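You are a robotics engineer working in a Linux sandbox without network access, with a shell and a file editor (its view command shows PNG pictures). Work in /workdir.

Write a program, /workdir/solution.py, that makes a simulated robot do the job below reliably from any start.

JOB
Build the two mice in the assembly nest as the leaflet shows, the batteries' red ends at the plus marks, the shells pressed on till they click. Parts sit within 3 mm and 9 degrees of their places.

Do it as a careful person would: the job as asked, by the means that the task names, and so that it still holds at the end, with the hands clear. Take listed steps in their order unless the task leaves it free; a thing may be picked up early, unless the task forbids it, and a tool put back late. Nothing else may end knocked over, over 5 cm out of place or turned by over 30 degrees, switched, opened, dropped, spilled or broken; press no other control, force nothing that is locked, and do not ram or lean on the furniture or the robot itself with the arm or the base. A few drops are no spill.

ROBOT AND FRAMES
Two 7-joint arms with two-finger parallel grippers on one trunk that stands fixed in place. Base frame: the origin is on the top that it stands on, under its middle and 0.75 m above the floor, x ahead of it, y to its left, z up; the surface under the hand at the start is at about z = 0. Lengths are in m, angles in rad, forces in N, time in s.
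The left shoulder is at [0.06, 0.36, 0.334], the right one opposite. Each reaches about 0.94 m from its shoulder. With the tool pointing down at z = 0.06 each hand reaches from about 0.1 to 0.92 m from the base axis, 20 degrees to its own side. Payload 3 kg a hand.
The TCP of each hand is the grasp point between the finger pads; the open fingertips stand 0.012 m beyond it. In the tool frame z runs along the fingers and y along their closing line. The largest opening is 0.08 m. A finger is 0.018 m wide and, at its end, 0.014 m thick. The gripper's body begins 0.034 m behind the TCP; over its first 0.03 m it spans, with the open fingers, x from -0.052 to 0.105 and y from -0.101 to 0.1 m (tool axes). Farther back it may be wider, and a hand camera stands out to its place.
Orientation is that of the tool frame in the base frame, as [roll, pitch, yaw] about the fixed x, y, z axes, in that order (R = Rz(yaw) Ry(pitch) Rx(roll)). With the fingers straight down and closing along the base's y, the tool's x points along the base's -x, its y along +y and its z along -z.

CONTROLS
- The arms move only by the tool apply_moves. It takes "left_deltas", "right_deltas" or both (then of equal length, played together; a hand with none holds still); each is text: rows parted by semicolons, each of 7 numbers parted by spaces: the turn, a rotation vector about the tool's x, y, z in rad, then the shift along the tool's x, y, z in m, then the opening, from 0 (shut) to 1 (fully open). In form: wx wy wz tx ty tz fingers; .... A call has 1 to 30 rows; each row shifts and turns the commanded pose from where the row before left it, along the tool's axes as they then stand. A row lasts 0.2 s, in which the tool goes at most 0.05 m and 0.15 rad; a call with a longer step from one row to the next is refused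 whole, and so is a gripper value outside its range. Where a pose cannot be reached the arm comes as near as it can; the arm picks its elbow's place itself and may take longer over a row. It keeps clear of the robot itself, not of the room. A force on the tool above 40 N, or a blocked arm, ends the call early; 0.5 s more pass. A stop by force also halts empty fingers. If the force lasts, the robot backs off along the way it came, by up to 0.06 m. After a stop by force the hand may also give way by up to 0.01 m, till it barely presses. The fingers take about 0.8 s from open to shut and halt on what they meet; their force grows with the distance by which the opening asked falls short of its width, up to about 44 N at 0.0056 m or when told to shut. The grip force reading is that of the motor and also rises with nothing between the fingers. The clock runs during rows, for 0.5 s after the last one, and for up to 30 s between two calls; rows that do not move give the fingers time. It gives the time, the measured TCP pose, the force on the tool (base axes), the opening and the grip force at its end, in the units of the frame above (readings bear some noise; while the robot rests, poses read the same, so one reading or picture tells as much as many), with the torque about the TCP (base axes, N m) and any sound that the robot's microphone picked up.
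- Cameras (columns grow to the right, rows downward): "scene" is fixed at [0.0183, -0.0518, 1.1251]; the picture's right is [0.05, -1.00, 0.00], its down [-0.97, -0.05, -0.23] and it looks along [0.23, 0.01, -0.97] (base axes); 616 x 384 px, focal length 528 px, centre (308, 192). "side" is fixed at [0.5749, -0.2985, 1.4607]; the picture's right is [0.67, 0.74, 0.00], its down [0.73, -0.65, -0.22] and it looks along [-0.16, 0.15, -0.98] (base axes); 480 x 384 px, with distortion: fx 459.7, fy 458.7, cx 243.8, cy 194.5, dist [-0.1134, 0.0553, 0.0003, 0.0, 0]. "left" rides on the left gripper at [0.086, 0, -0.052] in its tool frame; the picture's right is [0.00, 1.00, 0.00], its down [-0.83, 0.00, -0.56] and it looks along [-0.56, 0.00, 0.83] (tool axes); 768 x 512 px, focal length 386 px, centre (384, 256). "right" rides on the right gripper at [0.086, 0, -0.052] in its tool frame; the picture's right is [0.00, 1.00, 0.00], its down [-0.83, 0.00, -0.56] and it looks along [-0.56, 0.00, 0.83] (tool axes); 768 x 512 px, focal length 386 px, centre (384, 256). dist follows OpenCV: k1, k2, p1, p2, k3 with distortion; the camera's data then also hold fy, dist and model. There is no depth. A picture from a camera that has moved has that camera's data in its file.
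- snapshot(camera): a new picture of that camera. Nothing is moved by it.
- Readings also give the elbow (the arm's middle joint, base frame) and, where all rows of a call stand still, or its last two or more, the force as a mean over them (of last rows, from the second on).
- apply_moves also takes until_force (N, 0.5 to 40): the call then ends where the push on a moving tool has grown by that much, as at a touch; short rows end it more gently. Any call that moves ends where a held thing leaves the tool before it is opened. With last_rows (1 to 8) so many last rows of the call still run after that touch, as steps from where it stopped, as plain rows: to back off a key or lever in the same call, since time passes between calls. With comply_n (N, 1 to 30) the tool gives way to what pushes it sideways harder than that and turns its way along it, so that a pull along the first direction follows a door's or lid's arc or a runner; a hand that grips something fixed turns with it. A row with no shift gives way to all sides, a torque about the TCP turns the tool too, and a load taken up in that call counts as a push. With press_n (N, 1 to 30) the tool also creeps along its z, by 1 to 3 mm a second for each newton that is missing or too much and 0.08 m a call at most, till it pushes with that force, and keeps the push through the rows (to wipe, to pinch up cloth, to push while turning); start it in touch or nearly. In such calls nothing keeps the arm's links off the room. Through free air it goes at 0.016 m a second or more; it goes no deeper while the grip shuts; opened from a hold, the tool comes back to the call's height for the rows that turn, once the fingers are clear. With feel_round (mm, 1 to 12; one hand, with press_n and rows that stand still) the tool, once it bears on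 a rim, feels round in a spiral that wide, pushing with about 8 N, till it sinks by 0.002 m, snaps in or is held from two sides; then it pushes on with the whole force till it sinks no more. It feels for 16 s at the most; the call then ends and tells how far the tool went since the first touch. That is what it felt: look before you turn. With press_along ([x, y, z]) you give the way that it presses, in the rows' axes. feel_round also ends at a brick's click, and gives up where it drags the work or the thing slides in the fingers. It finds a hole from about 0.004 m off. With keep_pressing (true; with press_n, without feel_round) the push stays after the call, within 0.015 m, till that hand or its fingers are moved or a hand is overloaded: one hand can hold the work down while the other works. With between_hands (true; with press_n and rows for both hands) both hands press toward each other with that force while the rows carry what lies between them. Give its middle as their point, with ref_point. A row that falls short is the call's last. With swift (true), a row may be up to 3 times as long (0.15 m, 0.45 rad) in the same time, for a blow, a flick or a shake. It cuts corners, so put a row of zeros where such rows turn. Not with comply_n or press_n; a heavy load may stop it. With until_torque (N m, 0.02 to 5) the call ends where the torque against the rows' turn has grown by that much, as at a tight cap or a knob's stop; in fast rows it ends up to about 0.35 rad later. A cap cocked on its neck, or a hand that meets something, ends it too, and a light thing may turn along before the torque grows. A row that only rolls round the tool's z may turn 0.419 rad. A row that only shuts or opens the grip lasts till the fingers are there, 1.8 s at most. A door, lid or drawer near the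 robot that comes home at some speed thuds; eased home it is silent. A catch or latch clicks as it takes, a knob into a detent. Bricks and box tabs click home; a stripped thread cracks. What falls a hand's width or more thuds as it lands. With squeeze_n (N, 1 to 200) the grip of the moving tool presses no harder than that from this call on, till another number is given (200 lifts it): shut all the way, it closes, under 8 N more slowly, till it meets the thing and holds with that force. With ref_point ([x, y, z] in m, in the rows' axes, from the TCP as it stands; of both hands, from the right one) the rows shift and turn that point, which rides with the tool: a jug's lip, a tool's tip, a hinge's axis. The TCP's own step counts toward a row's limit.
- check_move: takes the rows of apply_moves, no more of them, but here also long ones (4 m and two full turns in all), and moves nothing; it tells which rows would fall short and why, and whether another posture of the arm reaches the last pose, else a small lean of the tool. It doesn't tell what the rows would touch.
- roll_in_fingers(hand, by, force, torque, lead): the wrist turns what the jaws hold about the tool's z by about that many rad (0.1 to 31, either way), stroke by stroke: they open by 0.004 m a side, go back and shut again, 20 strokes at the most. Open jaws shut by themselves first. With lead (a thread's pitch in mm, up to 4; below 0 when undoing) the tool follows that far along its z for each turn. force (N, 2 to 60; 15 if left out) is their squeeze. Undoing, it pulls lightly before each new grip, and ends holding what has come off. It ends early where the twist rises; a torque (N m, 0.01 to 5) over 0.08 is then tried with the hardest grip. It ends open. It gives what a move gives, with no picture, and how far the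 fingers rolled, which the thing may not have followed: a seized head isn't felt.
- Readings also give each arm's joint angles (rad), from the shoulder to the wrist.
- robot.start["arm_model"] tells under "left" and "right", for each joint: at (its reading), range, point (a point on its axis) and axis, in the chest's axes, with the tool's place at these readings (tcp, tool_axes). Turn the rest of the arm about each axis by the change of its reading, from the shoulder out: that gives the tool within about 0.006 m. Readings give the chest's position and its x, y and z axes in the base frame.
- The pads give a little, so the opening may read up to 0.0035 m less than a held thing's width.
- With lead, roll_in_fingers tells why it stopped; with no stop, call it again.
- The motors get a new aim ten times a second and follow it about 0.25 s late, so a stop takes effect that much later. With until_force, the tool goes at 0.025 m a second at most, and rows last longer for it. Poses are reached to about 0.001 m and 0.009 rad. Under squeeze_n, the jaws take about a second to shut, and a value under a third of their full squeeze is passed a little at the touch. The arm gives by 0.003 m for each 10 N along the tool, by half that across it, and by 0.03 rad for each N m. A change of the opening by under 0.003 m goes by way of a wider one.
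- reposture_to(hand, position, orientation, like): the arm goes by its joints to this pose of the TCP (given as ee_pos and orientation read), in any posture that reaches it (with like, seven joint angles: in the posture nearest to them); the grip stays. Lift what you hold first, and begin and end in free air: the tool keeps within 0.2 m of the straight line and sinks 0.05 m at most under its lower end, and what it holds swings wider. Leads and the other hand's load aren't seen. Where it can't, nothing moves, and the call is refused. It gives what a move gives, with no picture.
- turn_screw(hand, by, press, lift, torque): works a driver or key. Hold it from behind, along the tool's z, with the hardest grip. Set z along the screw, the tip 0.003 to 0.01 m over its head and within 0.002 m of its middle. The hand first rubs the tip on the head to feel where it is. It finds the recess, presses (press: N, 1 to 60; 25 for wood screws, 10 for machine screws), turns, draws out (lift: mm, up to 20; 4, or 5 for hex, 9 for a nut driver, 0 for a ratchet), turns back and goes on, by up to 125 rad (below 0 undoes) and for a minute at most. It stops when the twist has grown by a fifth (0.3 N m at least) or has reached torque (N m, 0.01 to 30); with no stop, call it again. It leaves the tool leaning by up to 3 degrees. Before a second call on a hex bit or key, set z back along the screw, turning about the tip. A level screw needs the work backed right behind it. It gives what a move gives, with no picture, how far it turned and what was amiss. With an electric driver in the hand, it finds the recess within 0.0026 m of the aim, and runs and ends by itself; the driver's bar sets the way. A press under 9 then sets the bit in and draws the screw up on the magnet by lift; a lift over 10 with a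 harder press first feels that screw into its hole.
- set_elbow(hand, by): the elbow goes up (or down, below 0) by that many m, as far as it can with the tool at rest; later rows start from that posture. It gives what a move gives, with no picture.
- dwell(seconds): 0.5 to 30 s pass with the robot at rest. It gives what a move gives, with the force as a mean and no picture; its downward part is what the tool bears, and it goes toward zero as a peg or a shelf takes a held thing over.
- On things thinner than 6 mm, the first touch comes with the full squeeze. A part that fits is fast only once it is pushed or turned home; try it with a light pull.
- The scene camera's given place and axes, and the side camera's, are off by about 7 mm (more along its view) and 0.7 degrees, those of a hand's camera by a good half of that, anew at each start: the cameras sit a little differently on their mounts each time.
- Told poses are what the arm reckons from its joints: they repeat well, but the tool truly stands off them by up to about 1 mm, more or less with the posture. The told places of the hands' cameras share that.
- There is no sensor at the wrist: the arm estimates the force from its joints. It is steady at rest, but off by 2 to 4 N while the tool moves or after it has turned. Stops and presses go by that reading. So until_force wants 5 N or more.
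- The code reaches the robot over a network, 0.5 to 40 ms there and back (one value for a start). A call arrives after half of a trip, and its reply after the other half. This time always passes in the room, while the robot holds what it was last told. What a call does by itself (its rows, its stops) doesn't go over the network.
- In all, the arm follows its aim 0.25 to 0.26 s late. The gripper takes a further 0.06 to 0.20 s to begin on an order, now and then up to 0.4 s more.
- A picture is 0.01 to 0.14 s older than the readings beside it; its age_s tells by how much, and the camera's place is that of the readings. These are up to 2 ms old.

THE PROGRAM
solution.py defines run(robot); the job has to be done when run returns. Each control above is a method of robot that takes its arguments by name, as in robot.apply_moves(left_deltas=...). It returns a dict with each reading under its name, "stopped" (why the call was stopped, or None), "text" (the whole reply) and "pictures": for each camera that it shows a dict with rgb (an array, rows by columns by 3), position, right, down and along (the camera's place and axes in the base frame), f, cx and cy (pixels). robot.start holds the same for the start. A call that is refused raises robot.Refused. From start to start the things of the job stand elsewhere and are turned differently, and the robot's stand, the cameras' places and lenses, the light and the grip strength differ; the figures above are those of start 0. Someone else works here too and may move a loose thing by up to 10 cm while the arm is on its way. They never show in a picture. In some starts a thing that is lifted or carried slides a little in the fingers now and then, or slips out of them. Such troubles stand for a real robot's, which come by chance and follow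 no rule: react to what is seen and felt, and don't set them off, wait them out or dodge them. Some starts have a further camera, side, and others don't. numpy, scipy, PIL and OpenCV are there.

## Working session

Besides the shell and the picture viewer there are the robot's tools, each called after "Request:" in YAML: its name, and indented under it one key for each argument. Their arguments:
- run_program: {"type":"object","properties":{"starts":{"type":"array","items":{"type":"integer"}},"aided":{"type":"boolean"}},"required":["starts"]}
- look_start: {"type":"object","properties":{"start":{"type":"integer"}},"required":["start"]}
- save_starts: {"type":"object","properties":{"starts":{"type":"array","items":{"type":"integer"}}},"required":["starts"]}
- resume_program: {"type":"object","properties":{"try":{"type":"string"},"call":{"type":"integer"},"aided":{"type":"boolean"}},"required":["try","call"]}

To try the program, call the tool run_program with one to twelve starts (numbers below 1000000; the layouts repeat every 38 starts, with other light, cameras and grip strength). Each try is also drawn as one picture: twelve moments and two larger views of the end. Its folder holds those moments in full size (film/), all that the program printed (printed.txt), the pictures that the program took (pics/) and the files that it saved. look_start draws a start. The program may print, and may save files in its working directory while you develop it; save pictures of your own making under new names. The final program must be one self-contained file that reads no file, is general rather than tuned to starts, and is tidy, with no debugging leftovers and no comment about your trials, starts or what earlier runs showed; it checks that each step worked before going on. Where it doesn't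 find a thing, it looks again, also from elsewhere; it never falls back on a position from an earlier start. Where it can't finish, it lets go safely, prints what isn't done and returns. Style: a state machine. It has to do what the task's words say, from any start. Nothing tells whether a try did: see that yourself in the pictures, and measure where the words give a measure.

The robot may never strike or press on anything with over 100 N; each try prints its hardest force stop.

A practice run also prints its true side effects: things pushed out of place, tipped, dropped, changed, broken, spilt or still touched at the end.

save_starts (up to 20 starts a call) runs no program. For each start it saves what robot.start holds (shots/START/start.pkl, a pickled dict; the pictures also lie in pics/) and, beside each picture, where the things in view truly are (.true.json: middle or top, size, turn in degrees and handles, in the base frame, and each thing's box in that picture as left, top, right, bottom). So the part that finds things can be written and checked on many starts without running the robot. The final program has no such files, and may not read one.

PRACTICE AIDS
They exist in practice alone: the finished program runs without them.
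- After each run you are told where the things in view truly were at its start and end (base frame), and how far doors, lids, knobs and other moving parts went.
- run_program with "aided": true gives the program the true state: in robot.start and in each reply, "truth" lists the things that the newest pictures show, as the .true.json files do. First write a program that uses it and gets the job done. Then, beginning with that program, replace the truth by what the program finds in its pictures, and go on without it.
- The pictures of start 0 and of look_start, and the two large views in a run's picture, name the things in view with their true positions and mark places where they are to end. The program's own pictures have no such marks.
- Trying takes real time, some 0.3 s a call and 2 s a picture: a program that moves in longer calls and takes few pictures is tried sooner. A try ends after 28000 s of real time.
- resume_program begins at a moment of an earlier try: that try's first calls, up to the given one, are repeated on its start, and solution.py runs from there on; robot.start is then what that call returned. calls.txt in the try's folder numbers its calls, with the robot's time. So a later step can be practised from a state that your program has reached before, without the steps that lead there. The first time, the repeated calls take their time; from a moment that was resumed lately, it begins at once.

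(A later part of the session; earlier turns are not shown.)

```bash
cd /workdir; wc -l dev/src/*; cat dev/src/a_*.py dev/src/b_*.py
```

```text
  191 dev/src/a_geometry.py
  139 dev/src/b_models.py
  230 dev/src/c_vision.py
  119 dev/src/d_arm.py
   90 dev/src/e_space.py
  143 dev/src/f_rig.py
  143 dev/src/g_kinds.py
  228 dev/src/h_find.py
  176 dev/src/i_plan.py
  392 dev/src/j_job.py
 1851 total
import functools
import itertools
from collections import Counter
from dataclasses import dataclass, replace
from enum import Enum, auto

import cv2
import numpy as np
from scipy import ndimage
from scipy.spatial import ConvexHull
from scipy.spatial.transform import Rotation

MM = 1e-3
DEG = np.pi / 180
UP = np.array([0.0, 0.0, 1.0])


# ---------------------------------------------------------------- poses (4 x 4 matrices)

def shift(x=0.0, y=0.0, z=0.0):
    pose = np.eye(4)
    pose[:3, 3] = x, y, z
    return pose


def turn(axis, degrees):
    pose = np.eye(4)
    pose[:3, :3] = Rotation.from_euler(axis, degrees, degrees=True).as_matrix()
    return pose


def pose_of(step):
    """The pose for a shift and a rotation vector (six numbers)."""
    pose = shift(*step[:3])
    pose[:3, :3] = Rotation.from_rotvec(step[3:]).as_matrix()
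    return pose


def step_of(pose):
    return np.r_[pose[:3, 3], Rotation.from_matrix(pose[:3, :3]).as_rotvec()]


def inverse(pose):
    return np.linalg.inv(pose)


def apply(pose, points):
    """Points of any shape moved by one pose, or a list of points moved by each of many poses."""
    if pose.ndim == 2:
        return (points.reshape(-1, 3) @ pose[:3, :3].T + pose[:3, 3]).reshape(points.shape)
    return points @ np.swapaxes(pose[..., :3, :3], -1, -2) + pose[..., None, :3, 3]


def about(point, motion):
    return shift(*point) @ motion @ shift(*-point)


def gap(a, b):
    """Distance and angle between two poses."""
    step = step_of(inverse(a) @ b)
    return np.linalg.norm(step[:3]), np.linalg.norm(step[3:])


def heading(pose):
    return np.arctan2(pose[1, 0], pose[0, 0]) / DEG


def lean(pose):
    return np.arccos(np.clip(pose[2, 2], -1, 1))


def dot(a, b):
    return (a * b).sum(-1)


def unit(vectors):
    return vectors / (np.linalg.norm(vectors, axis=-1, keepdims=True) + 1e-12)


# ---------------------------------------------------------------- meshes (drawn in mm)

PAINTS = {  # colours in proportion to the table's
    "table": (1.0, 1.0, 1.0), "white": (1.55, 1.56, 1.72), "blue": (0.58, 0.92, 1.62),
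    "green": (0.32, 0.66, 0.45), "red": (1.6, 0.5, 0.44), "lens": (0.68, 0.3, 0.3),
    "black": (0.42, 0.44, 0.49), "hole": (0.3, 0.31, 0.35), "cream": (1.6, 1.6, 1.55),
    "gold": (1.2, 1.05, 0.72), "steel": (1.35, 1.35, 1.38), "plate": (1.2, 1.25, 1.34),
    "slate": (0.58, 0.62, 0.72), "tyre": (1.15, 1.17, 1.27), "cell": (0.41, 0.68, 1.44),
    "rubber": (0.7, 0.72, 0.78), "finger": (2.2, 2.3, 2.5), "paper": (1.6, 1.63, 1.7),
}
PAINT_NAMES = list(PAINTS)
PAINT_COLOURS = np.array(list(PAINTS.values()))


def loft(rings, paint, capped=True):
    """A skin over rings of equal length, which run anticlockwise about the way the skin grows.

    A list of paints names one for each band; the caps take the outer two.
    """
    rings = np.array(rings, float)
    count, size = rings.shape[:2]
    paints = [paint] * (count - 1) if isinstance(paint, str) else paint
    faces, colours = [], []
    for band in range(count - 1):
        for i in range(size):
            a, b = band * size + i, band * size + (i + 1) % size
            faces += [(a, b, b + size), (a, b + size, a + size)]
            colours += [paints[band]] * 2
    if capped:
        last = (count - 1) * size
        for i in range(1, size - 1):
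            faces += [(0, i + 1, i), (last, last + i, last + i + 1)]
            colours += [paints[0], paints[-1]]
    return [(rings.reshape(-1, 3), np.array(faces), colours)]


def level(outline, z):
    return np.c_[outline, np.full(len(outline), z)]


def oblong(x, y, length, width):
    return np.array([(-1, -1), (1, -1), (1, 1), (-1, 1)]) * (length / 2, width / 2) + (x, y)


def circle(x, y, radius, sides=16):
    angles = np.arange(sides) * 2 * np.pi / sides
    return np.c_[x + radius * np.cos(angles), y + radius * np.sin(angles)]


def prism(outline, bottom, top, paint):
    return loft([level(outline, bottom), level(outline, top)], paint)


def box(x, y, length, width, bottom, top, paint):
    return prism(oblong(x, y, length, width), bottom, top, paint)


def lathe(x, y, profile, paint, sides=16):
    """A body of revolution about an upright axis, from (radius, height) pairs."""
    return loft([level(circle(x, y, radius, sides), z) for radius, z in profile], paint)


def moved(solids, pose):
    return [(apply(pose, points), faces, paints) for points, faces, paints in solids]


class Mesh:
    """Painted triangles (in m) and the edges between them."""

    def __init__(self, solids):
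        self.drawing = solids
        starts = np.cumsum([0] + [len(points) for points, _, _ in solids])
        self.points = np.vstack([points for points, _, _ in solids]) * MM
        self.faces = np.vstack([faces + start for (_, faces, _), start in zip(solids, starts)])
        self.paint = np.array([PAINT_NAMES.index(name) for _, _, paints in solids for name in paints])
        a, b, c = self.points[self.faces.T]
        self.normals = unit(np.cross(b - a, c - a) * 1e6)
        sides = np.sort(self.faces[:, [0, 1, 1, 2, 2, 0]].reshape(-1, 2), axis=1)
        self.edges, first, which = np.unique(sides, axis=0, return_index=True, return_inverse=True)
        second = first.copy()
        second[which.ravel()] = np.arange(len(sides))
        self.flanks = one, other = np.array([first, second]) // 3
        bend = (self.normals[one] * self.normals[other]).sum(1)
        self.crease = (one == other) | (self.paint[one] != self.paint[other]) | (bend < 0.8)
        self.low, self.high = self.points.min(0), self.points.max(0)
        self.centre = (self.low + self.high) / 2
        self.radius = np.linalg.norm(self.high - self.low) / 2
        self.solids = np.split(self.points, starts[1:-1])

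    def hulls(self):
        """The planes that bound each solid."""
        return [np.unique(ConvexHull(points).equations.round(6), axis=0) for points in self.solids]

    def joined(self, other, pose):
        return Mesh(self.drawing + moved(other.drawing, shift(*pose[:3, 3] / MM) @ shift(*-pose[:3, 3]) @ pose))


@dataclass(eq=False)
class Thing:
    mesh: Mesh
    pose: np.ndarray
    kind: object = None
    score: float = 0.0      # how well the pictures last showed it

    @property
    def centre(self):
        return apply(self.pose, self.mesh.centre)

    @property
    def points(self):
        return apply(self.pose, self.mesh.points)
# ---------------------------------------------------------------- the things of the job
# Each is drawn standing on z = 0 (round ones about their middle), with x toward the mouse's wheel end.

LENGTH, BREADTH, TAPER = 53.15, 28.65, 0.041    # the half sizes of a mouse's outline, and how it narrows


def mouse_outline(inset):
    angles = (np.arange(48) + 0.5) * np.pi / 24
    ring = np.c_[np.cos(angles), np.sin(angles)]
    ring /= (np.abs(ring) ** 3).sum(1, keepdims=True) ** (1 / 3)
    return ring * (LENGTH - inset, BREADTH - inset) * np.c_[np.ones(48), 1 - TAPER * ring[:, 0]]


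def fork(x, y, bottom, notch, paint):
    solids = box(x, y, 10, 3.4, bottom, notch, paint)
    for side in (-1, 1):
        solids += loft([level(oblong(x + side * (10 - wide) / 2, y, wide, 3.4), notch + up)
                        for wide, up in ((3.25, 0), (3.25, 2), (1.5, 4))], paint)
    return solids


def base_mesh(paint):
    solids = loft([level(mouse_outline(inset), z) for inset, z in ((1.4, 0), (0, 5.7), (0.1, 6), (3, 6), (3, 8))], paint)
    solids += loft([level(oblong(-35, 0, *size), z) for size, z in (
        ((10.9, 18.4), 8), ((10.9, 18.4), 15), ((5.15, 12.65), 15), ((5.15, 12.65), 8.1))], [paint, paint, "hole"])
    solids += box(31.4, 0, 2.9, 23.8, 8, 10.3, paint) + lathe(8, 0, [(4, 8), (4, 9.15)], "lens")
    solids += box(-14, 9.05, 2.1, 4.8, 8, 8.1, "hole")
    for side in (-1, 1):
        solids += lathe(6, side * 11.5, [(3.5, 8), (3.5, 10.5), (1.6, 10.5), (1.6, 13.9), (0.6, 16)], paint, 10)
        solids += box(-16, side * 23.85, 6, 0.6, 8, 16.2, paint)
        for end in (-1, 1):
            solids += loft([level(oblong(-16 + end * (7.1 + cut), side * 16.5, 2.9 - 2 * cut, 3), z)
                            for cut, z in ((0, 8), (0, 12.4), (0.85, 14.4))], paint)
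    return Mesh(solids)


def board_mesh():
    solids = box(0, 0, 40.8, 35.7, 0, 1.4, "green") + box(-12, 0, 10.8, 9.9, 1.4, 4.2, "black")
    for side in (-1, 1):
        solids += box(12.9, side * 14.45, 12.5, 5.6, 1.4, 7.6, "black")
        solids += box(15.2, side * 14.45, 1.6, 2.9, 7.6, 8.8, "cream")
        solids += fork(7.95, side * 5.6, 1.4, 13, "cream")
        for pad in range(3):
            solids += box(-5.75 + 4 * pad, side * 12.6, 1.65, 3.3, 1.4, 2.2, "gold")
    return Mesh(solids)


def wheel_mesh():
    solids = lathe(0, 0, [(9, -3.4), (10.7, -2.3), (10.7, 2.3), (9, 3.4)], "tyre", 24)
    for ends in ((-8.55, -3.4), (3.4, 8.55)):
        solids += lathe(0, 0, [(1.6, z) for z in ends], "cream", 10)
    return Mesh(moved(solids, turn("x", 90)))


def battery_mesh():
    """Its red end points along -y."""
    profile = [(4.7, -21.85), (5.12, -21.1), (5.12, 9.3), (5.12, 20.7), (4.7, 21.4), (1.7, 21.4), (1.7, 22.4)]
    return Mesh(moved(lathe(0, 0, profile, ["plate", "cell", "red", "plate", "plate", "plate"], 20), turn("x", 90)))


def receiver_mesh():
    def ring(inset, z):
        x, y = 3.76 - inset, 7.8 - inset
        half = np.array([(x, 0.7 - y), (x, y - 0.7), (x - 0.7, y), (0.7 - x, y)])
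        return level(np.vstack([half, -half]), z)
    cap = loft([ring(0.5, 11.4), ring(0, 12), ring(0, 17.6), ring(0.5, 18.2)], "black")
    return Mesh(cap + box(0, 0, 4.4, 11.9, 0, 11.4, "steel"))


def shell_mesh(paint, end):
    """The button shell (end 1) or the battery cover (end -1), drawn about the middle of the whole mouse."""
    def height(x, y):
        u = x / LENGTH
        out = (abs(u) ** 3 + np.abs(y / BREADTH / (1 - TAPER * u)) ** 3) ** (1 / 3)
        return 7 + (23.4 - 2.35 * u - 4.9 * u * u) * np.maximum(1 - out ** 2.29, 0) ** 0.369

    def half_width(x):
        return BREADTH * (1 - TAPER * x / LENGTH) * (1 - abs(x / LENGTH) ** 3) ** (1 / 3)

    def flank(x, slot):
        """One side of a cross-section, from the rim up to a slot of this half width."""
        y = slot + (half_width(x) - slot) * np.array([1, 1, 0.993, 0.972, 0.935, 0.88, 0.8, 0.69, 0.55, 0.38, 0.2, 0])
        return np.c_[np.full(len(y), x), y, np.r_[0, 7, height(x, y[2:])]]

    def wall(sections):
        rings = [np.vstack([section, section[::-1] * (0.97, 0.945, 0.947)]) for section in sections]
        return loft([(rings[0] + rings[0][::-1]) / 2] + rings, paint, capped=False)

    if end < 0:
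        flanks = [flank(-x, 0) for x in (0.3, 8, 16, 23, 29, 35, 40, 44.2, 47.3, 49.7, 51.5, 52.5, 53, LENGTH - 1e-9)]
        return Mesh(wall([np.vstack([side * (1, -1, 1), side[-2::-1]]) for side in flanks]))
    places = (1.7, 9, 16.1, 18.2, 25, 31.5, 38.3, 40.4, 44.2, 47.3, 49.7, 51.5, 52.5, 53.08)
    flanks = [flank(x, 4.47 if 18 < x < 39 else 0.55) for x in places]
    return Mesh(wall(flanks) + wall([side[::-1] * (1, -1, 1) for side in flanks]) + box(4.2, 0, 5, 19.5, 26.5, 28.5, paint))


def nest_mesh():
    solids = loft([level(oblong(0, 0, 159.8 - cut, 229.6 - cut), z) for cut, z in ((0, 0), (0, 7), (2, 8))], "plate")
    for y in (-55, 55):
        solids += box(0, y, 91.8, 31.7, 8, 19.6, "black")
        for x, out in itertools.product((45.8, -45.6), (-1, 1)):
            solids += lathe(x, y + out * (25 if x > 0 else 26.5), [(3.9, 8), (3.9, 24.6), (1.8, 27.8)], "cream", 10)
    return Mesh(solids)


def holder_mesh():
    return Mesh(box(0, 0, 80, 170, 0, 11.8, "slate") + fork(0, 5.3, 11.8, 24.1, "hole") + fork(0, -5.3, 11.8, 24.1, "hole"))


def leaflet_mesh():
    """A card that leans away from the robot, on a prop."""
    top = level(oblong(38, 0, 1, 420), 265)
    return Mesh(loft([level(oblong(-96, 0, 1, 420), 0), top], "paper")
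                + loft([level(oblong(1, 0, 191, 420), 0), top + (1.5, 0, 0)], "table"))


def plinth_mesh():
    def outline(side, rear):
        return np.vstack([np.roll(circle(0, 0, 72), 2, axis=0)[:5], [(5, side), (-rear, 0.7 * side), (-rear, -0.7 * side), (5, -side)]])
    return Mesh(prism(outline(98, 155), 0, 18, "white") + prism(outline(74, 135), 0, 100, "white")
                + lathe(0, 0, [(70, 100), (60, 150), (60, 330)], "white", 12))


def post_mesh():
    return Mesh(lathe(0, 0, [(56, 0), (56, 75)], "black", 12) + box(-25, 0, 200, 62, 70, 108, "black")
                + lathe(0, 0, [(26, 100), (26, 400)], "black", 8) + lathe(0, 0, [(26, 400), (26, 1200)], "black", 8))


PAD_EDGE = np.array([(-8.65, -5.35), (-8.55, 8.5), (-7.75, 10.6), (-5, 12), (5, 12), (7.75, 10.6), (8.55, 8.5), (8.65, -5.35)])


@functools.lru_cache(maxsize=64)
def fingers_mesh(opening):
    """Both fingers in the tool's frame, for an opening in mm."""
    finger = loft([np.c_[PAD_EDGE[:, 0], np.full(8, y), PAD_EDGE[:, 1]] for y in (-0.1, 9.45, 14.35)], ["rubber", "finger"])
    finger += loft([level(oblong(0, y, wide, 7.7), z)
                    for y, wide, z in ((21.05, 21.1, -45), (21.05, 21.1, -22.35), (12, 17.2, -5.35))], "finger")
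    finger = moved(finger, shift(y=opening / 2))
    return Mesh(finger + moved(finger, turn("z", 180)))
```

```bash
cd /workdir; cat dev/src/c_*.py dev/src/d_*.py
```

```text
# ---------------------------------------------------------------- pictures and model fitting

TONES = np.array([(0.3, 0.59, 0.11), (-0.36, -0.7, 1.06), (0.9, -0.76, -0.14)], np.float32)  # brightness, two hues
SHADOW = 0.78   # the table's brightness close to a thing
GLOSS = 0.8
UNSURE_STEP = 0.3
HALO = 0.4      # by so many pixels blur and shadows may swell or shrink an outline
FAINT = 0.16    # the least step in tone that makes an edge


def tone(rgb):
    """Brightness and hue, each in units of its usual scatter."""
    tones = rgb @ TONES.T
    light, hue = tones[..., :1], tones[..., 1:]
    hue = hue / (np.hypot(hue[..., :1], hue[..., 1:]) + 0.5 * (light + 0.2))
    return np.concatenate([np.log(light + 0.1) / 0.3, hue / 0.17], axis=-1)


class View:
    """A white-balanced picture, the pose of its camera, and the fingers that stand in it."""

    def __init__(self, rgb, lens, pose, fingers):
        self.rgb, self.pose, self.fingers = rgb, pose, fingers
        self.focal, self.middle = lens[0], np.array(lens[1:]) - 0.5
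        self._evidence = {}

    def evidence(self, paint):
        """For each pixel, the chance that it shows this paint rather than a clearly different one."""
        if paint not in self._evidence:
            tones = tone(PAINT_COLOURS)
            rivals = [0] + [k for k in map(PAINT_NAMES.index, ("black", "white", "blue")) if np.linalg.norm(tones[k] - tones[paint]) > 1.3]
            self._evidence[paint] = self._nearness(paint) / (sum(map(self._nearness, [paint] + rivals)) + 0.03)
        return self._evidence[paint]

    def _tones(self):
        return cv2.split(tone(self.rgb))

    def _nearness(self, paint):
        spread = 1 + sum((plane - float(value)) ** 2 for plane, value in zip(self._tones, tone(PAINT_COLOURS[paint]))) / 4
        return 1 / (spread * spread * spread)

    def covered(self, scene):
        """The pixels that these meshes cover, and the picture's border."""
        mask = np.pad(np.zeros(np.array(self.rgb.shape[:2]) - 2, np.uint8), 1, constant_values=1)
        for mesh, pose in scene:
            for points in mesh.solids:
                local = apply(inverse(self.pose) @ pose, points)
                if local[:, 2].max() > 0.02:
                    local[:, 2] = np.maximum(local[:, 2], 0.02)
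                    cv2.fillConvexPoly(mask, cv2.convexHull(self.pixels(local).round().astype(np.int32)), 1)
        return cv2.dilate(mask, np.ones((3, 3))) > 0

    def pixels(self, local):
        return self.middle + self.focal * local[..., :2] / np.maximum(local[..., 2:], 1e-3)

    def project(self, points):
        return self.pixels(apply(inverse(self.pose), points))

    def inside(self, pixels, border=3):
        limit = np.array(self.rgb.shape[1::-1]) - 1 - border
        return ((pixels > border) & (pixels < limit)).all(-1)

    def rays(self, pixels):
        return np.c_[(pixels - self.middle) / self.focal, np.ones(len(pixels))]

    def on_level(self, pixels, z):
        """Where the rays through these pixels meet the level z."""
        rays = self.rays(pixels) @ self.pose[:3, :3].T
        return self.pose[:3, 3] + rays * (z - self.pose[2, 3]) / np.minimum(rays[:, 2:], -1e-3)

    def cast(self, pixels, scene):
        """Depth, shaded colour, paint and scene index of what each pixel should show (index -1: the table)."""
        count = len(pixels)
        depth, owner = np.full(count, np.inf), np.full(count, -1)
        colour, paint = np.full((count, 3), SHADOW), np.zeros(count, int)
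        u, v = pixels.astype(np.float32).T
        rays = self.rays(pixels)
        for index, (mesh, pose) in enumerate(scene):
            relative = inverse(self.pose) @ pose
            local = apply(relative, mesh.points)
            normals = mesh.normals @ relative[:3, :3].T
            offset = (normals * local[mesh.faces[:, 0]]).sum(1)
            corners = self.pixels(local)[mesh.faces]
            low, high = corners.min(1).astype(np.float32), corners.max(1).astype(np.float32)
            faces = np.flatnonzero((offset < 0) & (local[mesh.faces, 2].min(1) > 0.01)
                                   & (high > pixels.min(0, initial=1e9)).all(1) & (low < pixels.max(0, initial=-1e9)).all(1))
            if not len(faces):
                continue
            low, high = low[faces], high[faces]
            near = np.flatnonzero(((pixels > low.min(0)) & (pixels < high.max(0))).all(1))
            nu, nv = u[near, None], v[near, None]
            ray, face = np.nonzero((nu >= low[:, 0]) & (nu <= high[:, 0]) & (nv >= low[:, 1]) & (nv <= high[:, 1]))
            ray, face = near[ray], faces[face]
            spokes = corners[face] - pixels[ray, None]
            ahead = np.roll(spokes, -1, axis=1)
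            hit = (spokes[..., 0] * ahead[..., 1] <= spokes[..., 1] * ahead[..., 0]).all(1)
            ray, face = ray[hit], face[hit]
            z = offset[face] / np.minimum((normals[face] * rays[ray]).sum(1), -1e-9)
            order = np.argsort(-z)
            order = order[z[order] < depth[ray[order]]]
            ray, face = ray[order], face[order]
            depth[ray], owner[ray], paint[ray] = z[order], index, mesh.paint[face]
            shaded = PAINT_COLOURS[mesh.paint[face]] * (0.66 + 0.34 * mesh.normals[face] @ pose[2, :3])[:, None]
            sheen = GLOSS * (1 + dot(normals[face], unit(rays[ray])))[:, None] ** 3     # at a grazing angle it mirrors the table
            colour[ray] = shaded + sheen * (shaded.mean(1, keepdims=True) - shaded)
        return depth, colour, paint, owner


def sample(image, pixels):
    """Bilinear samples at an array of pixels of any shape."""
    flat = pixels.reshape(-1, 2).astype(np.float32)
    grid = np.pad(flat, ((0, 512 - len(flat) % 512), (0, 0))).reshape(-1, 512, 2)
    values = cv2.remap(image, grid, None, cv2.INTER_LINEAR, borderMode=cv2.BORDER_REPLICATE)
    return values.reshape(-1, *image.shape[2:])[:len(flat)].reshape(pixels.shape[:-1] + image.shape[2:])


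def contrast(a, b):
    """The step in brightness and hue from colour a to colour b, in proportion to their brightness."""
    return (b - a) @ TONES.T / ((a + b) @ TONES[:1].T / 2 + 0.2)


class Edges:
    """Points on a mesh's visible edges, and how well the picture shows each edge at offsets across it."""

    def __init__(self, view, mesh, pose, others, reach):
        relative = inverse(view.pose) @ pose
        local = apply(relative, mesh.points)
        facing = dot(mesh.normals @ relative[:3, :3].T, local[mesh.faces[:, 0]]) < 0
        one, other = facing[mesh.flanks]
        edges = mesh.edges[((one != other) | (mesh.crease & one)) & (local[mesh.edges, 2].min(1) > 0.01)]
        span = np.diff(view.pixels(local)[edges], axis=1)[:, 0]
        length = np.linalg.norm(span, axis=1)
        ends = np.cumsum(length)
        spacing = max(1.5, length.sum() / 900)
        along = np.arange(spacing / 2, length.sum(), spacing)
        which = np.searchsorted(ends, along)
        share = 1 - (ends[which] - along) / length[which]
        spots = (local[edges[which]] * np.c_[1 - share, share][..., None]).sum(1)
        inside = view.inside(view.pixels(spots))
        spots, across = spots[inside], unit(span[which[inside]][:, ::-1] * (1, -1))
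        keep, step, doubt, outward = self._expect(view, spots, across, [(mesh, pose)] + others)
        spots, across, step, self.outward = spots[keep], across[keep], step[keep], outward[keep]
        self.pixels, self.points = view.pixels(spots), apply(view.pose, spots)
        self.worth = np.minimum(np.linalg.norm(step, axis=1), 0.5) * spacing
        flat = across * view.focal / spots[:, 2:]
        self.slopes = np.c_[flat, -dot(flat, spots[:, :2]) / spots[:, 2]] @ view.pose[:3, :3].T  # pixels across per metre
        self.offsets, self.strength = self._scan(view, across, step, doubt[keep], reach)

    @staticmethod
    def _expect(view, spots, across, scene):
        """Which spots are in sight, the step in tone across each, and how much a reversed step should count, and the way out of the mesh."""
        probes = view.pixels(spots) + np.array([0, -0.9, 0.9])[:, None, None] * across
        depth, colour, paint, owner = (values.reshape(3, len(spots), *values.shape[1:])
                                       for values in view.cast(probes.reshape(-1, 2), scene))
        step, doubt = contrast(colour[1], colour[2]), np.where(paint[1] == paint[2], 0.6, 0.15)
        doubt[np.linalg.norm(step, axis=1) < UNSURE_STEP] = 0.8
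        faint = np.linalg.norm(step, axis=1) < FAINT
        step[faint], doubt[faint] = (FAINT, 0, 0), 1
        outline = (owner[1] != owner[2]) | (np.abs(np.minimum(depth[1], 9) - np.minimum(depth[2], 9)) > 3 * MM)
        own = (owner[1:] == 0) & (paint[1:] > 0)
        return (depth[0] > spots[:, 2] - 0.4 * MM) & own.any(0) & (outline | ~faint), step, doubt, 1.0 * own[0] - own[1]

    def _scan(self, view, across, step, doubt, reach):
        """Cameras blur hue more than brightness, so steps in hue are taken over a longer stretch."""
        offsets = np.arange(-reach - 3, reach + 3.1, 0.5)
        lines = self.pixels[:, None] + offsets[:, None] * across[:, None]
        sideways = 0.7 * across[:, None, ::-1] * (1, -1)
        profile = (sample(view.rgb, lines + sideways) + sample(view.rgb, lines - sideways)) / 2 @ TONES.T
        at = {k: profile[:, 5 + k:len(offsets) - 5 + k] for k in range(-5, 6)}
        seen = (at[5] + at[3] - at[-3] - at[-5]) * 0.55
        seen[..., 0] = (at[2] + at[1] - at[-1] - at[-2])[..., 0] * 0.6
        score = dot(seen, unit(step)[:, None])
        trust = np.where(score > 0, 1, doubt[:, None]) * np.abs(score / (np.linalg.norm(seen, axis=-1) + 1e-6)) ** 3
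        before, here, after = np.abs([score[:, :-2], score[:, 1:-1], score[:, 2:]])
        peak = (here > before) & (here >= after)
        size = here / (at[0][:, 1:-1, 0] + 0.2) / (0.45 * np.linalg.norm(step, axis=1)[:, None])
        return (offsets[6:-6] + peak * 0.25 * (before - after) / np.minimum(before + after - 2 * here, -1e-9),
                peak * trust[:, 1:-1] * np.minimum(size, 1) ** 2)


def nearest_edges(offsets, strength, moved_by, width):
    """For edge points moved by so many pixels: the way to the best edge in the picture, and its weight."""
    errors = offsets - moved_by[:, None]
    weights = strength / (1 + (errors / width) ** 2) ** 2
    best = np.arange(len(errors)), weights.argmax(1)
    return errors[best], weights[best]


def best_step(rows, strength, worth, stiffness, drift, reach):
    """The step that lays most edge points on edges, out of many random ones; rows turn a step into pixels."""
    width = max(reach / 5, 0.8)
    shifts = np.arange(-int(4 * width), int(4 * width) + 1)
    soft = ndimage.grey_dilation(np.log(strength + 1e-6), structure=-np.log(1 + (shifts[None] / 2 / width) ** 2), mode="nearest")
    soft = np.pad(np.exp(soft) * worth[:, None] * width / 8, ((0, 0), (1, 1))).astype(np.float32)
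    scatter = np.linalg.cholesky(np.linalg.inv(np.diag(stiffness) + rows.T @ rows / len(rows) / (reach / 2.5) ** 2)).T
    random, best = np.random.default_rng(0), np.zeros((1, 7))
    for scale in (1, 0.5, 0.3, 0.15):
        steps = np.vstack([best, random.choice(best, 40 * reach) + scale * random.normal(size=(40 * reach, 7)) @ scatter])
        cells = np.clip((steps @ rows.T + reach) * 2 + 1.5, 0, soft.shape[1] - 1).astype(int)
        gain = soft[np.arange(len(rows)), cells].sum(1) - (steps + drift) ** 2 @ stiffness / 2
        best = steps[np.argsort(-gain)[:10]]
    return best[0]


def fit(mesh, pose, views, others, slack, reaches=(8, 3, 2), axes=np.eye(3), home=None):
    """Move a mesh until its edges lie on those in the views; gives its pose and the share of its edges that show.

    slack holds the expected errors of home (the given pose by default): three shifts in mm and three turns
    in degrees about the mesh's middle, along the axes. Each round looks so many pixels to either side.
    """
    home = pose if home is None else home
    stiffness = 1 / np.r_[np.array(slack) * np.repeat([MM, DEG], 3), HALO] ** 2
    for reach in reaches:
        found = [Edges(view, mesh, pose, others + view.fingers, reach) for view in views]
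        points, slopes, outward, worth, offsets, strength = (np.concatenate([getattr(edges, name) for edges in found]) for name in (
            "points", "slopes", "outward", "worth", "offsets", "strength"))
        if len(points) < 10:
            return pose, 0.0
        centre = apply(pose, mesh.centre)
        rows = np.c_[slopes @ axes, np.cross(points - centre, slopes) @ axes, outward]
        drift = np.r_[(centre - apply(home, mesh.centre)) @ axes, step_of(pose @ inverse(home))[3:] @ axes, 0]
        step = best_step(rows, strength, worth, stiffness, drift, reach) if reach > 2 else np.zeros(7)
        for width in np.array([2, 1.4, 1, 1]) * max(reach / 5, 0.8):
            errors, weights = nearest_edges(offsets, strength, rows @ step, width)
            weights *= worth / 4 / width
            normal = np.diag(stiffness) + rows.T @ (rows * weights[:, None])
            step = step + np.linalg.solve(normal, rows.T @ (weights * errors) - stiffness * (drift + step))
        pose = about(centre, pose_of((step[:6].reshape(2, 3) @ axes.T).ravel())) @ pose
    return pose, nearest_edges(offsets, strength, rows @ step, 2.0)[1] @ worth / worth.sum()
# ---------------------------------------------------------------- arms

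DOWN = np.diag([-1.0, 1.0, -1.0, 1.0])      # the tool pointing down, its camera toward -x
TIP = 12 * MM                               # how far the fingertips stand beyond the TCP
OPEN = 0.08
JOINT_WEIGHTS = np.array([1, 1, 1, 1, 0.7, 0.7, 0.4])
SWIVELS = np.array([0] + [side * angle for angle in (0.1, 0.25, 0.45, 0.7, 0.95, 1.2, 1.5, 1.8, 2.1, 2.4) for side in (-1, 1)])

HAND_BALLS = np.array(  # x, y, z, radius in the tool's frame
    [(0, y, z, 0.028) for y in (-0.078, -0.04, 0, 0.04, 0.078) for z in (-0.058, -0.088)]
    + [(0.092, 0, -0.058, 0.025), (0.055, 0, -0.082, 0.016), (-0.03, 0, -0.066, 0.026)]
    + [(x, y, -0.125, 0.035) for x, y in ((0, -0.07), (0, 0.07), (0.045, -0.045), (0.045, 0.045))]
    + [(0, 0, z, 0.05) for z in (-0.135, -0.19, -0.245)])


def angle_about(axis, start, end):
    """The turn about an axis that brings one vector toward another."""
    return np.arctan2(np.cross(start, end) @ axis, dot(start, end) - (start @ axis) * (end @ axis))


def two_turns(outer, inner, start, end, branch):
    """The turns about two square axes that bring one vector onto another (NaN if none do)."""
    along_outer, along_inner = (end @ outer)[..., None], (start @ inner)[..., None]
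    rest = dot(start, start)[..., None] - along_outer ** 2 - along_inner ** 2
    rest = np.sqrt(np.where(rest > -1e-3, np.abs(rest), np.nan))
    between = along_outer * outer + along_inner * inner + branch * rest * np.cross(outer, inner)
    return angle_about(outer, between, end), angle_about(inner, start, between)


class Arm:
    """One arm's kinematics, its shape as balls, and what was last read of it."""

    def __init__(self, name, model, chest):
        self.name = name
        self.zero, self.limits = np.array(model["at"]), np.array(model["range"])
        self.anchors = apply(chest, np.array(model["point"]))
        self.axes = unit(np.array(model["axis"]) @ chest[:3, :3].T)
        self.cross = np.cross(np.eye(3), self.axes[:, None])
        tool = shift(*model["tcp"])
        tool[:3, :3] = Rotation.from_matrix(np.transpose(model["tool_axes"])).as_matrix()
        self.tool_at_zero = chest @ tool
        self.shoulder = self.anchors[0]
        self._shape()
        self.pose = self.aim = self.joints = self.width = self.force = None
        self.opening = OPEN
        self.mount = self.tint = None       # the camera's pose on the hand, and its colour cast
        self.sighted = False                # whether the mount has been measured
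        self.load = self.grip = None        # the thing held, and its pose in the tool's frame
        joints, strain = self.postures(shift(0.4, self.shoulder[1], 0.6) @ DOWN)
        self.rest = joints[strain.argmin()]  # where it waits while the other arm works

    def _shape(self):
        shoulder, _, upper, elbow, wrist = self.anchors[:5]
        fore = wrist - self.axes[4] * (self.axes[4] @ (wrist - elbow))
        balls = [(0, shoulder * (1, 1, share), radius) for share, radius in ((0.1, 0.08), (0.35, 0.065), (0.6, 0.07))]
        balls += [(1, shoulder + side * self.axes[1], 0.065) for side in (-0.062, 0, 0.062)]
        balls += [(1, shoulder + share * (upper - shoulder), 0.068) for share in (0.35, 0.6, 0.8)]
        balls += [(3, elbow + side * self.axes[3], 0.065) for side in (-0.05, 0.05)]
        balls += [(3, fore + share * (wrist - fore), 0.064) for share in (0.1, 0.35)]
        balls += [(4, fore + share * (wrist - fore) + side * self.axes[5], radius) for share, side, radius in (
            (0.55, 0.045, 0.052), (0.78, 0.08, 0.045), (1, 0.07, 0.055), (1, 0, 0.056))]
        balls += [(6, apply(self.tool_at_zero, ball[:3]), ball[3]) for ball in HAND_BALLS]
        self.ball_links, self.ball_centres, self.radii = map(np.array, zip(*balls))

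    def spin(self, joint, change):
        """The motion that a change of one joint's angle gives to the rest of the arm."""
        change, cross = change[..., None, None], self.cross[joint]
        motion = np.zeros(change.shape[:-2] + (4, 4)) + np.eye(4)
        motion[..., :3, :3] += np.sin(change) * cross + (1 - np.cos(change)) * (cross @ cross)
        motion[..., :3, 3] = self.anchors[joint] - motion[..., :3, :3] @ self.anchors[joint]
        return motion

    def links(self, joints):
        spins = (self.spin(joint, change) for joint, change in enumerate(np.moveaxis(joints - self.zero, -1, 0)))
        return np.stack(list(itertools.accumulate(spins, np.matmul)), axis=-3)

    def tool(self, joints):
        return self.links(joints)[..., 6, :, :] @ self.tool_at_zero

    def balls(self, joints):
        links = self.links(joints)[..., self.ball_links, :, :]
        return (links[..., :3, :3] @ self.ball_centres[..., None])[..., 0] + links[..., :3, 3]

    def spare(self, joints):
        """How far each joint is from its nearer limit."""
        return np.minimum(joints - self.limits[:, 0], self.limits[:, 1] - joints)

    def postures(self, poses):
        """Joint angles that reach each pose, one set for each swivel and fold of the wrist, and their strain.

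        The strain is infinite where the angles don't exist or come too near a limit.
        """
        shoulder, elbow, wrist = self.anchors[[0, 3, 4]]
        whole = (poses @ inverse(self.tool_at_zero))[..., None, :, :]
        toward = (shoulder - whole[..., :3, 3])[..., None, :] @ whole[..., :3, :3] - self.anchors[6]
        roll = np.tile(SWIVELS, 2) - angle_about(self.axes[6], wrist - self.anchors[6], toward[..., 0, :])
        whole = whole @ self.spin(6, -roll)
        seen = ((shoulder - whole[..., :3, 3])[..., None, :] @ whole[..., :3, :3])[..., 0, :] - wrist
        upper, lower = shoulder - elbow, wrist - elbow
        cosine = (upper @ upper + lower @ lower - dot(seen, seen)) / 2 / np.linalg.norm(upper) / np.linalg.norm(lower)
        folded = angle_about(self.axes[3], lower, upper)
        bend = folded - np.sign(folded) * np.arccos(np.where(np.abs(cosine) < 1, cosine, np.nan))
        unbent = self.spin(3, -bend)
        unbent = unbent[..., :3, :3] @ shoulder + unbent[..., :3, 3] - wrist
        twist, nod = two_turns(*self.axes[4:6], unit(seen), unit(unbent), np.repeat([1, -1], len(SWIVELS))[:, None])
        rest = (whole @ self.spin(5, -nod) @ self.spin(4, -twist) @ self.spin(3, -bend))[..., :3, :3]
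        options, middle = [], self.limits.mean(1)
        for branch in (1, -1):
            pan, tilt = two_turns(*self.axes[:2], self.axes[2], rest @ self.axes[2], branch)
            left_over = (self.spin(1, -tilt) @ self.spin(0, -pan))[..., :3, :3] @ rest
            swing = angle_about(self.axes[2], self.axes[3], left_over @ self.axes[3])
            joints = self.zero + np.stack([pan, tilt, swing, bend, twist, nod, roll], axis=-1)
            options.append((joints - middle + np.pi) % (2 * np.pi) - np.pi + middle)
        joints = np.array(options)
        spare = self.spare(joints)
        strain = (0.25 * np.abs(joints[..., 2]) + 0.6 * np.abs(joints[..., 4]) + 0.5 * np.abs(np.tile(SWIVELS, 2))
                  + 6 * np.maximum(0.2 - spare, 0).sum(-1) + 2 * np.maximum(1.0 - joints[..., 3], 0))
        strain = np.where(spare.min(-1) > 0.06, strain, np.inf)
        return np.where((strain[0] <= strain[1])[..., None], *joints), strain.min(0)
```

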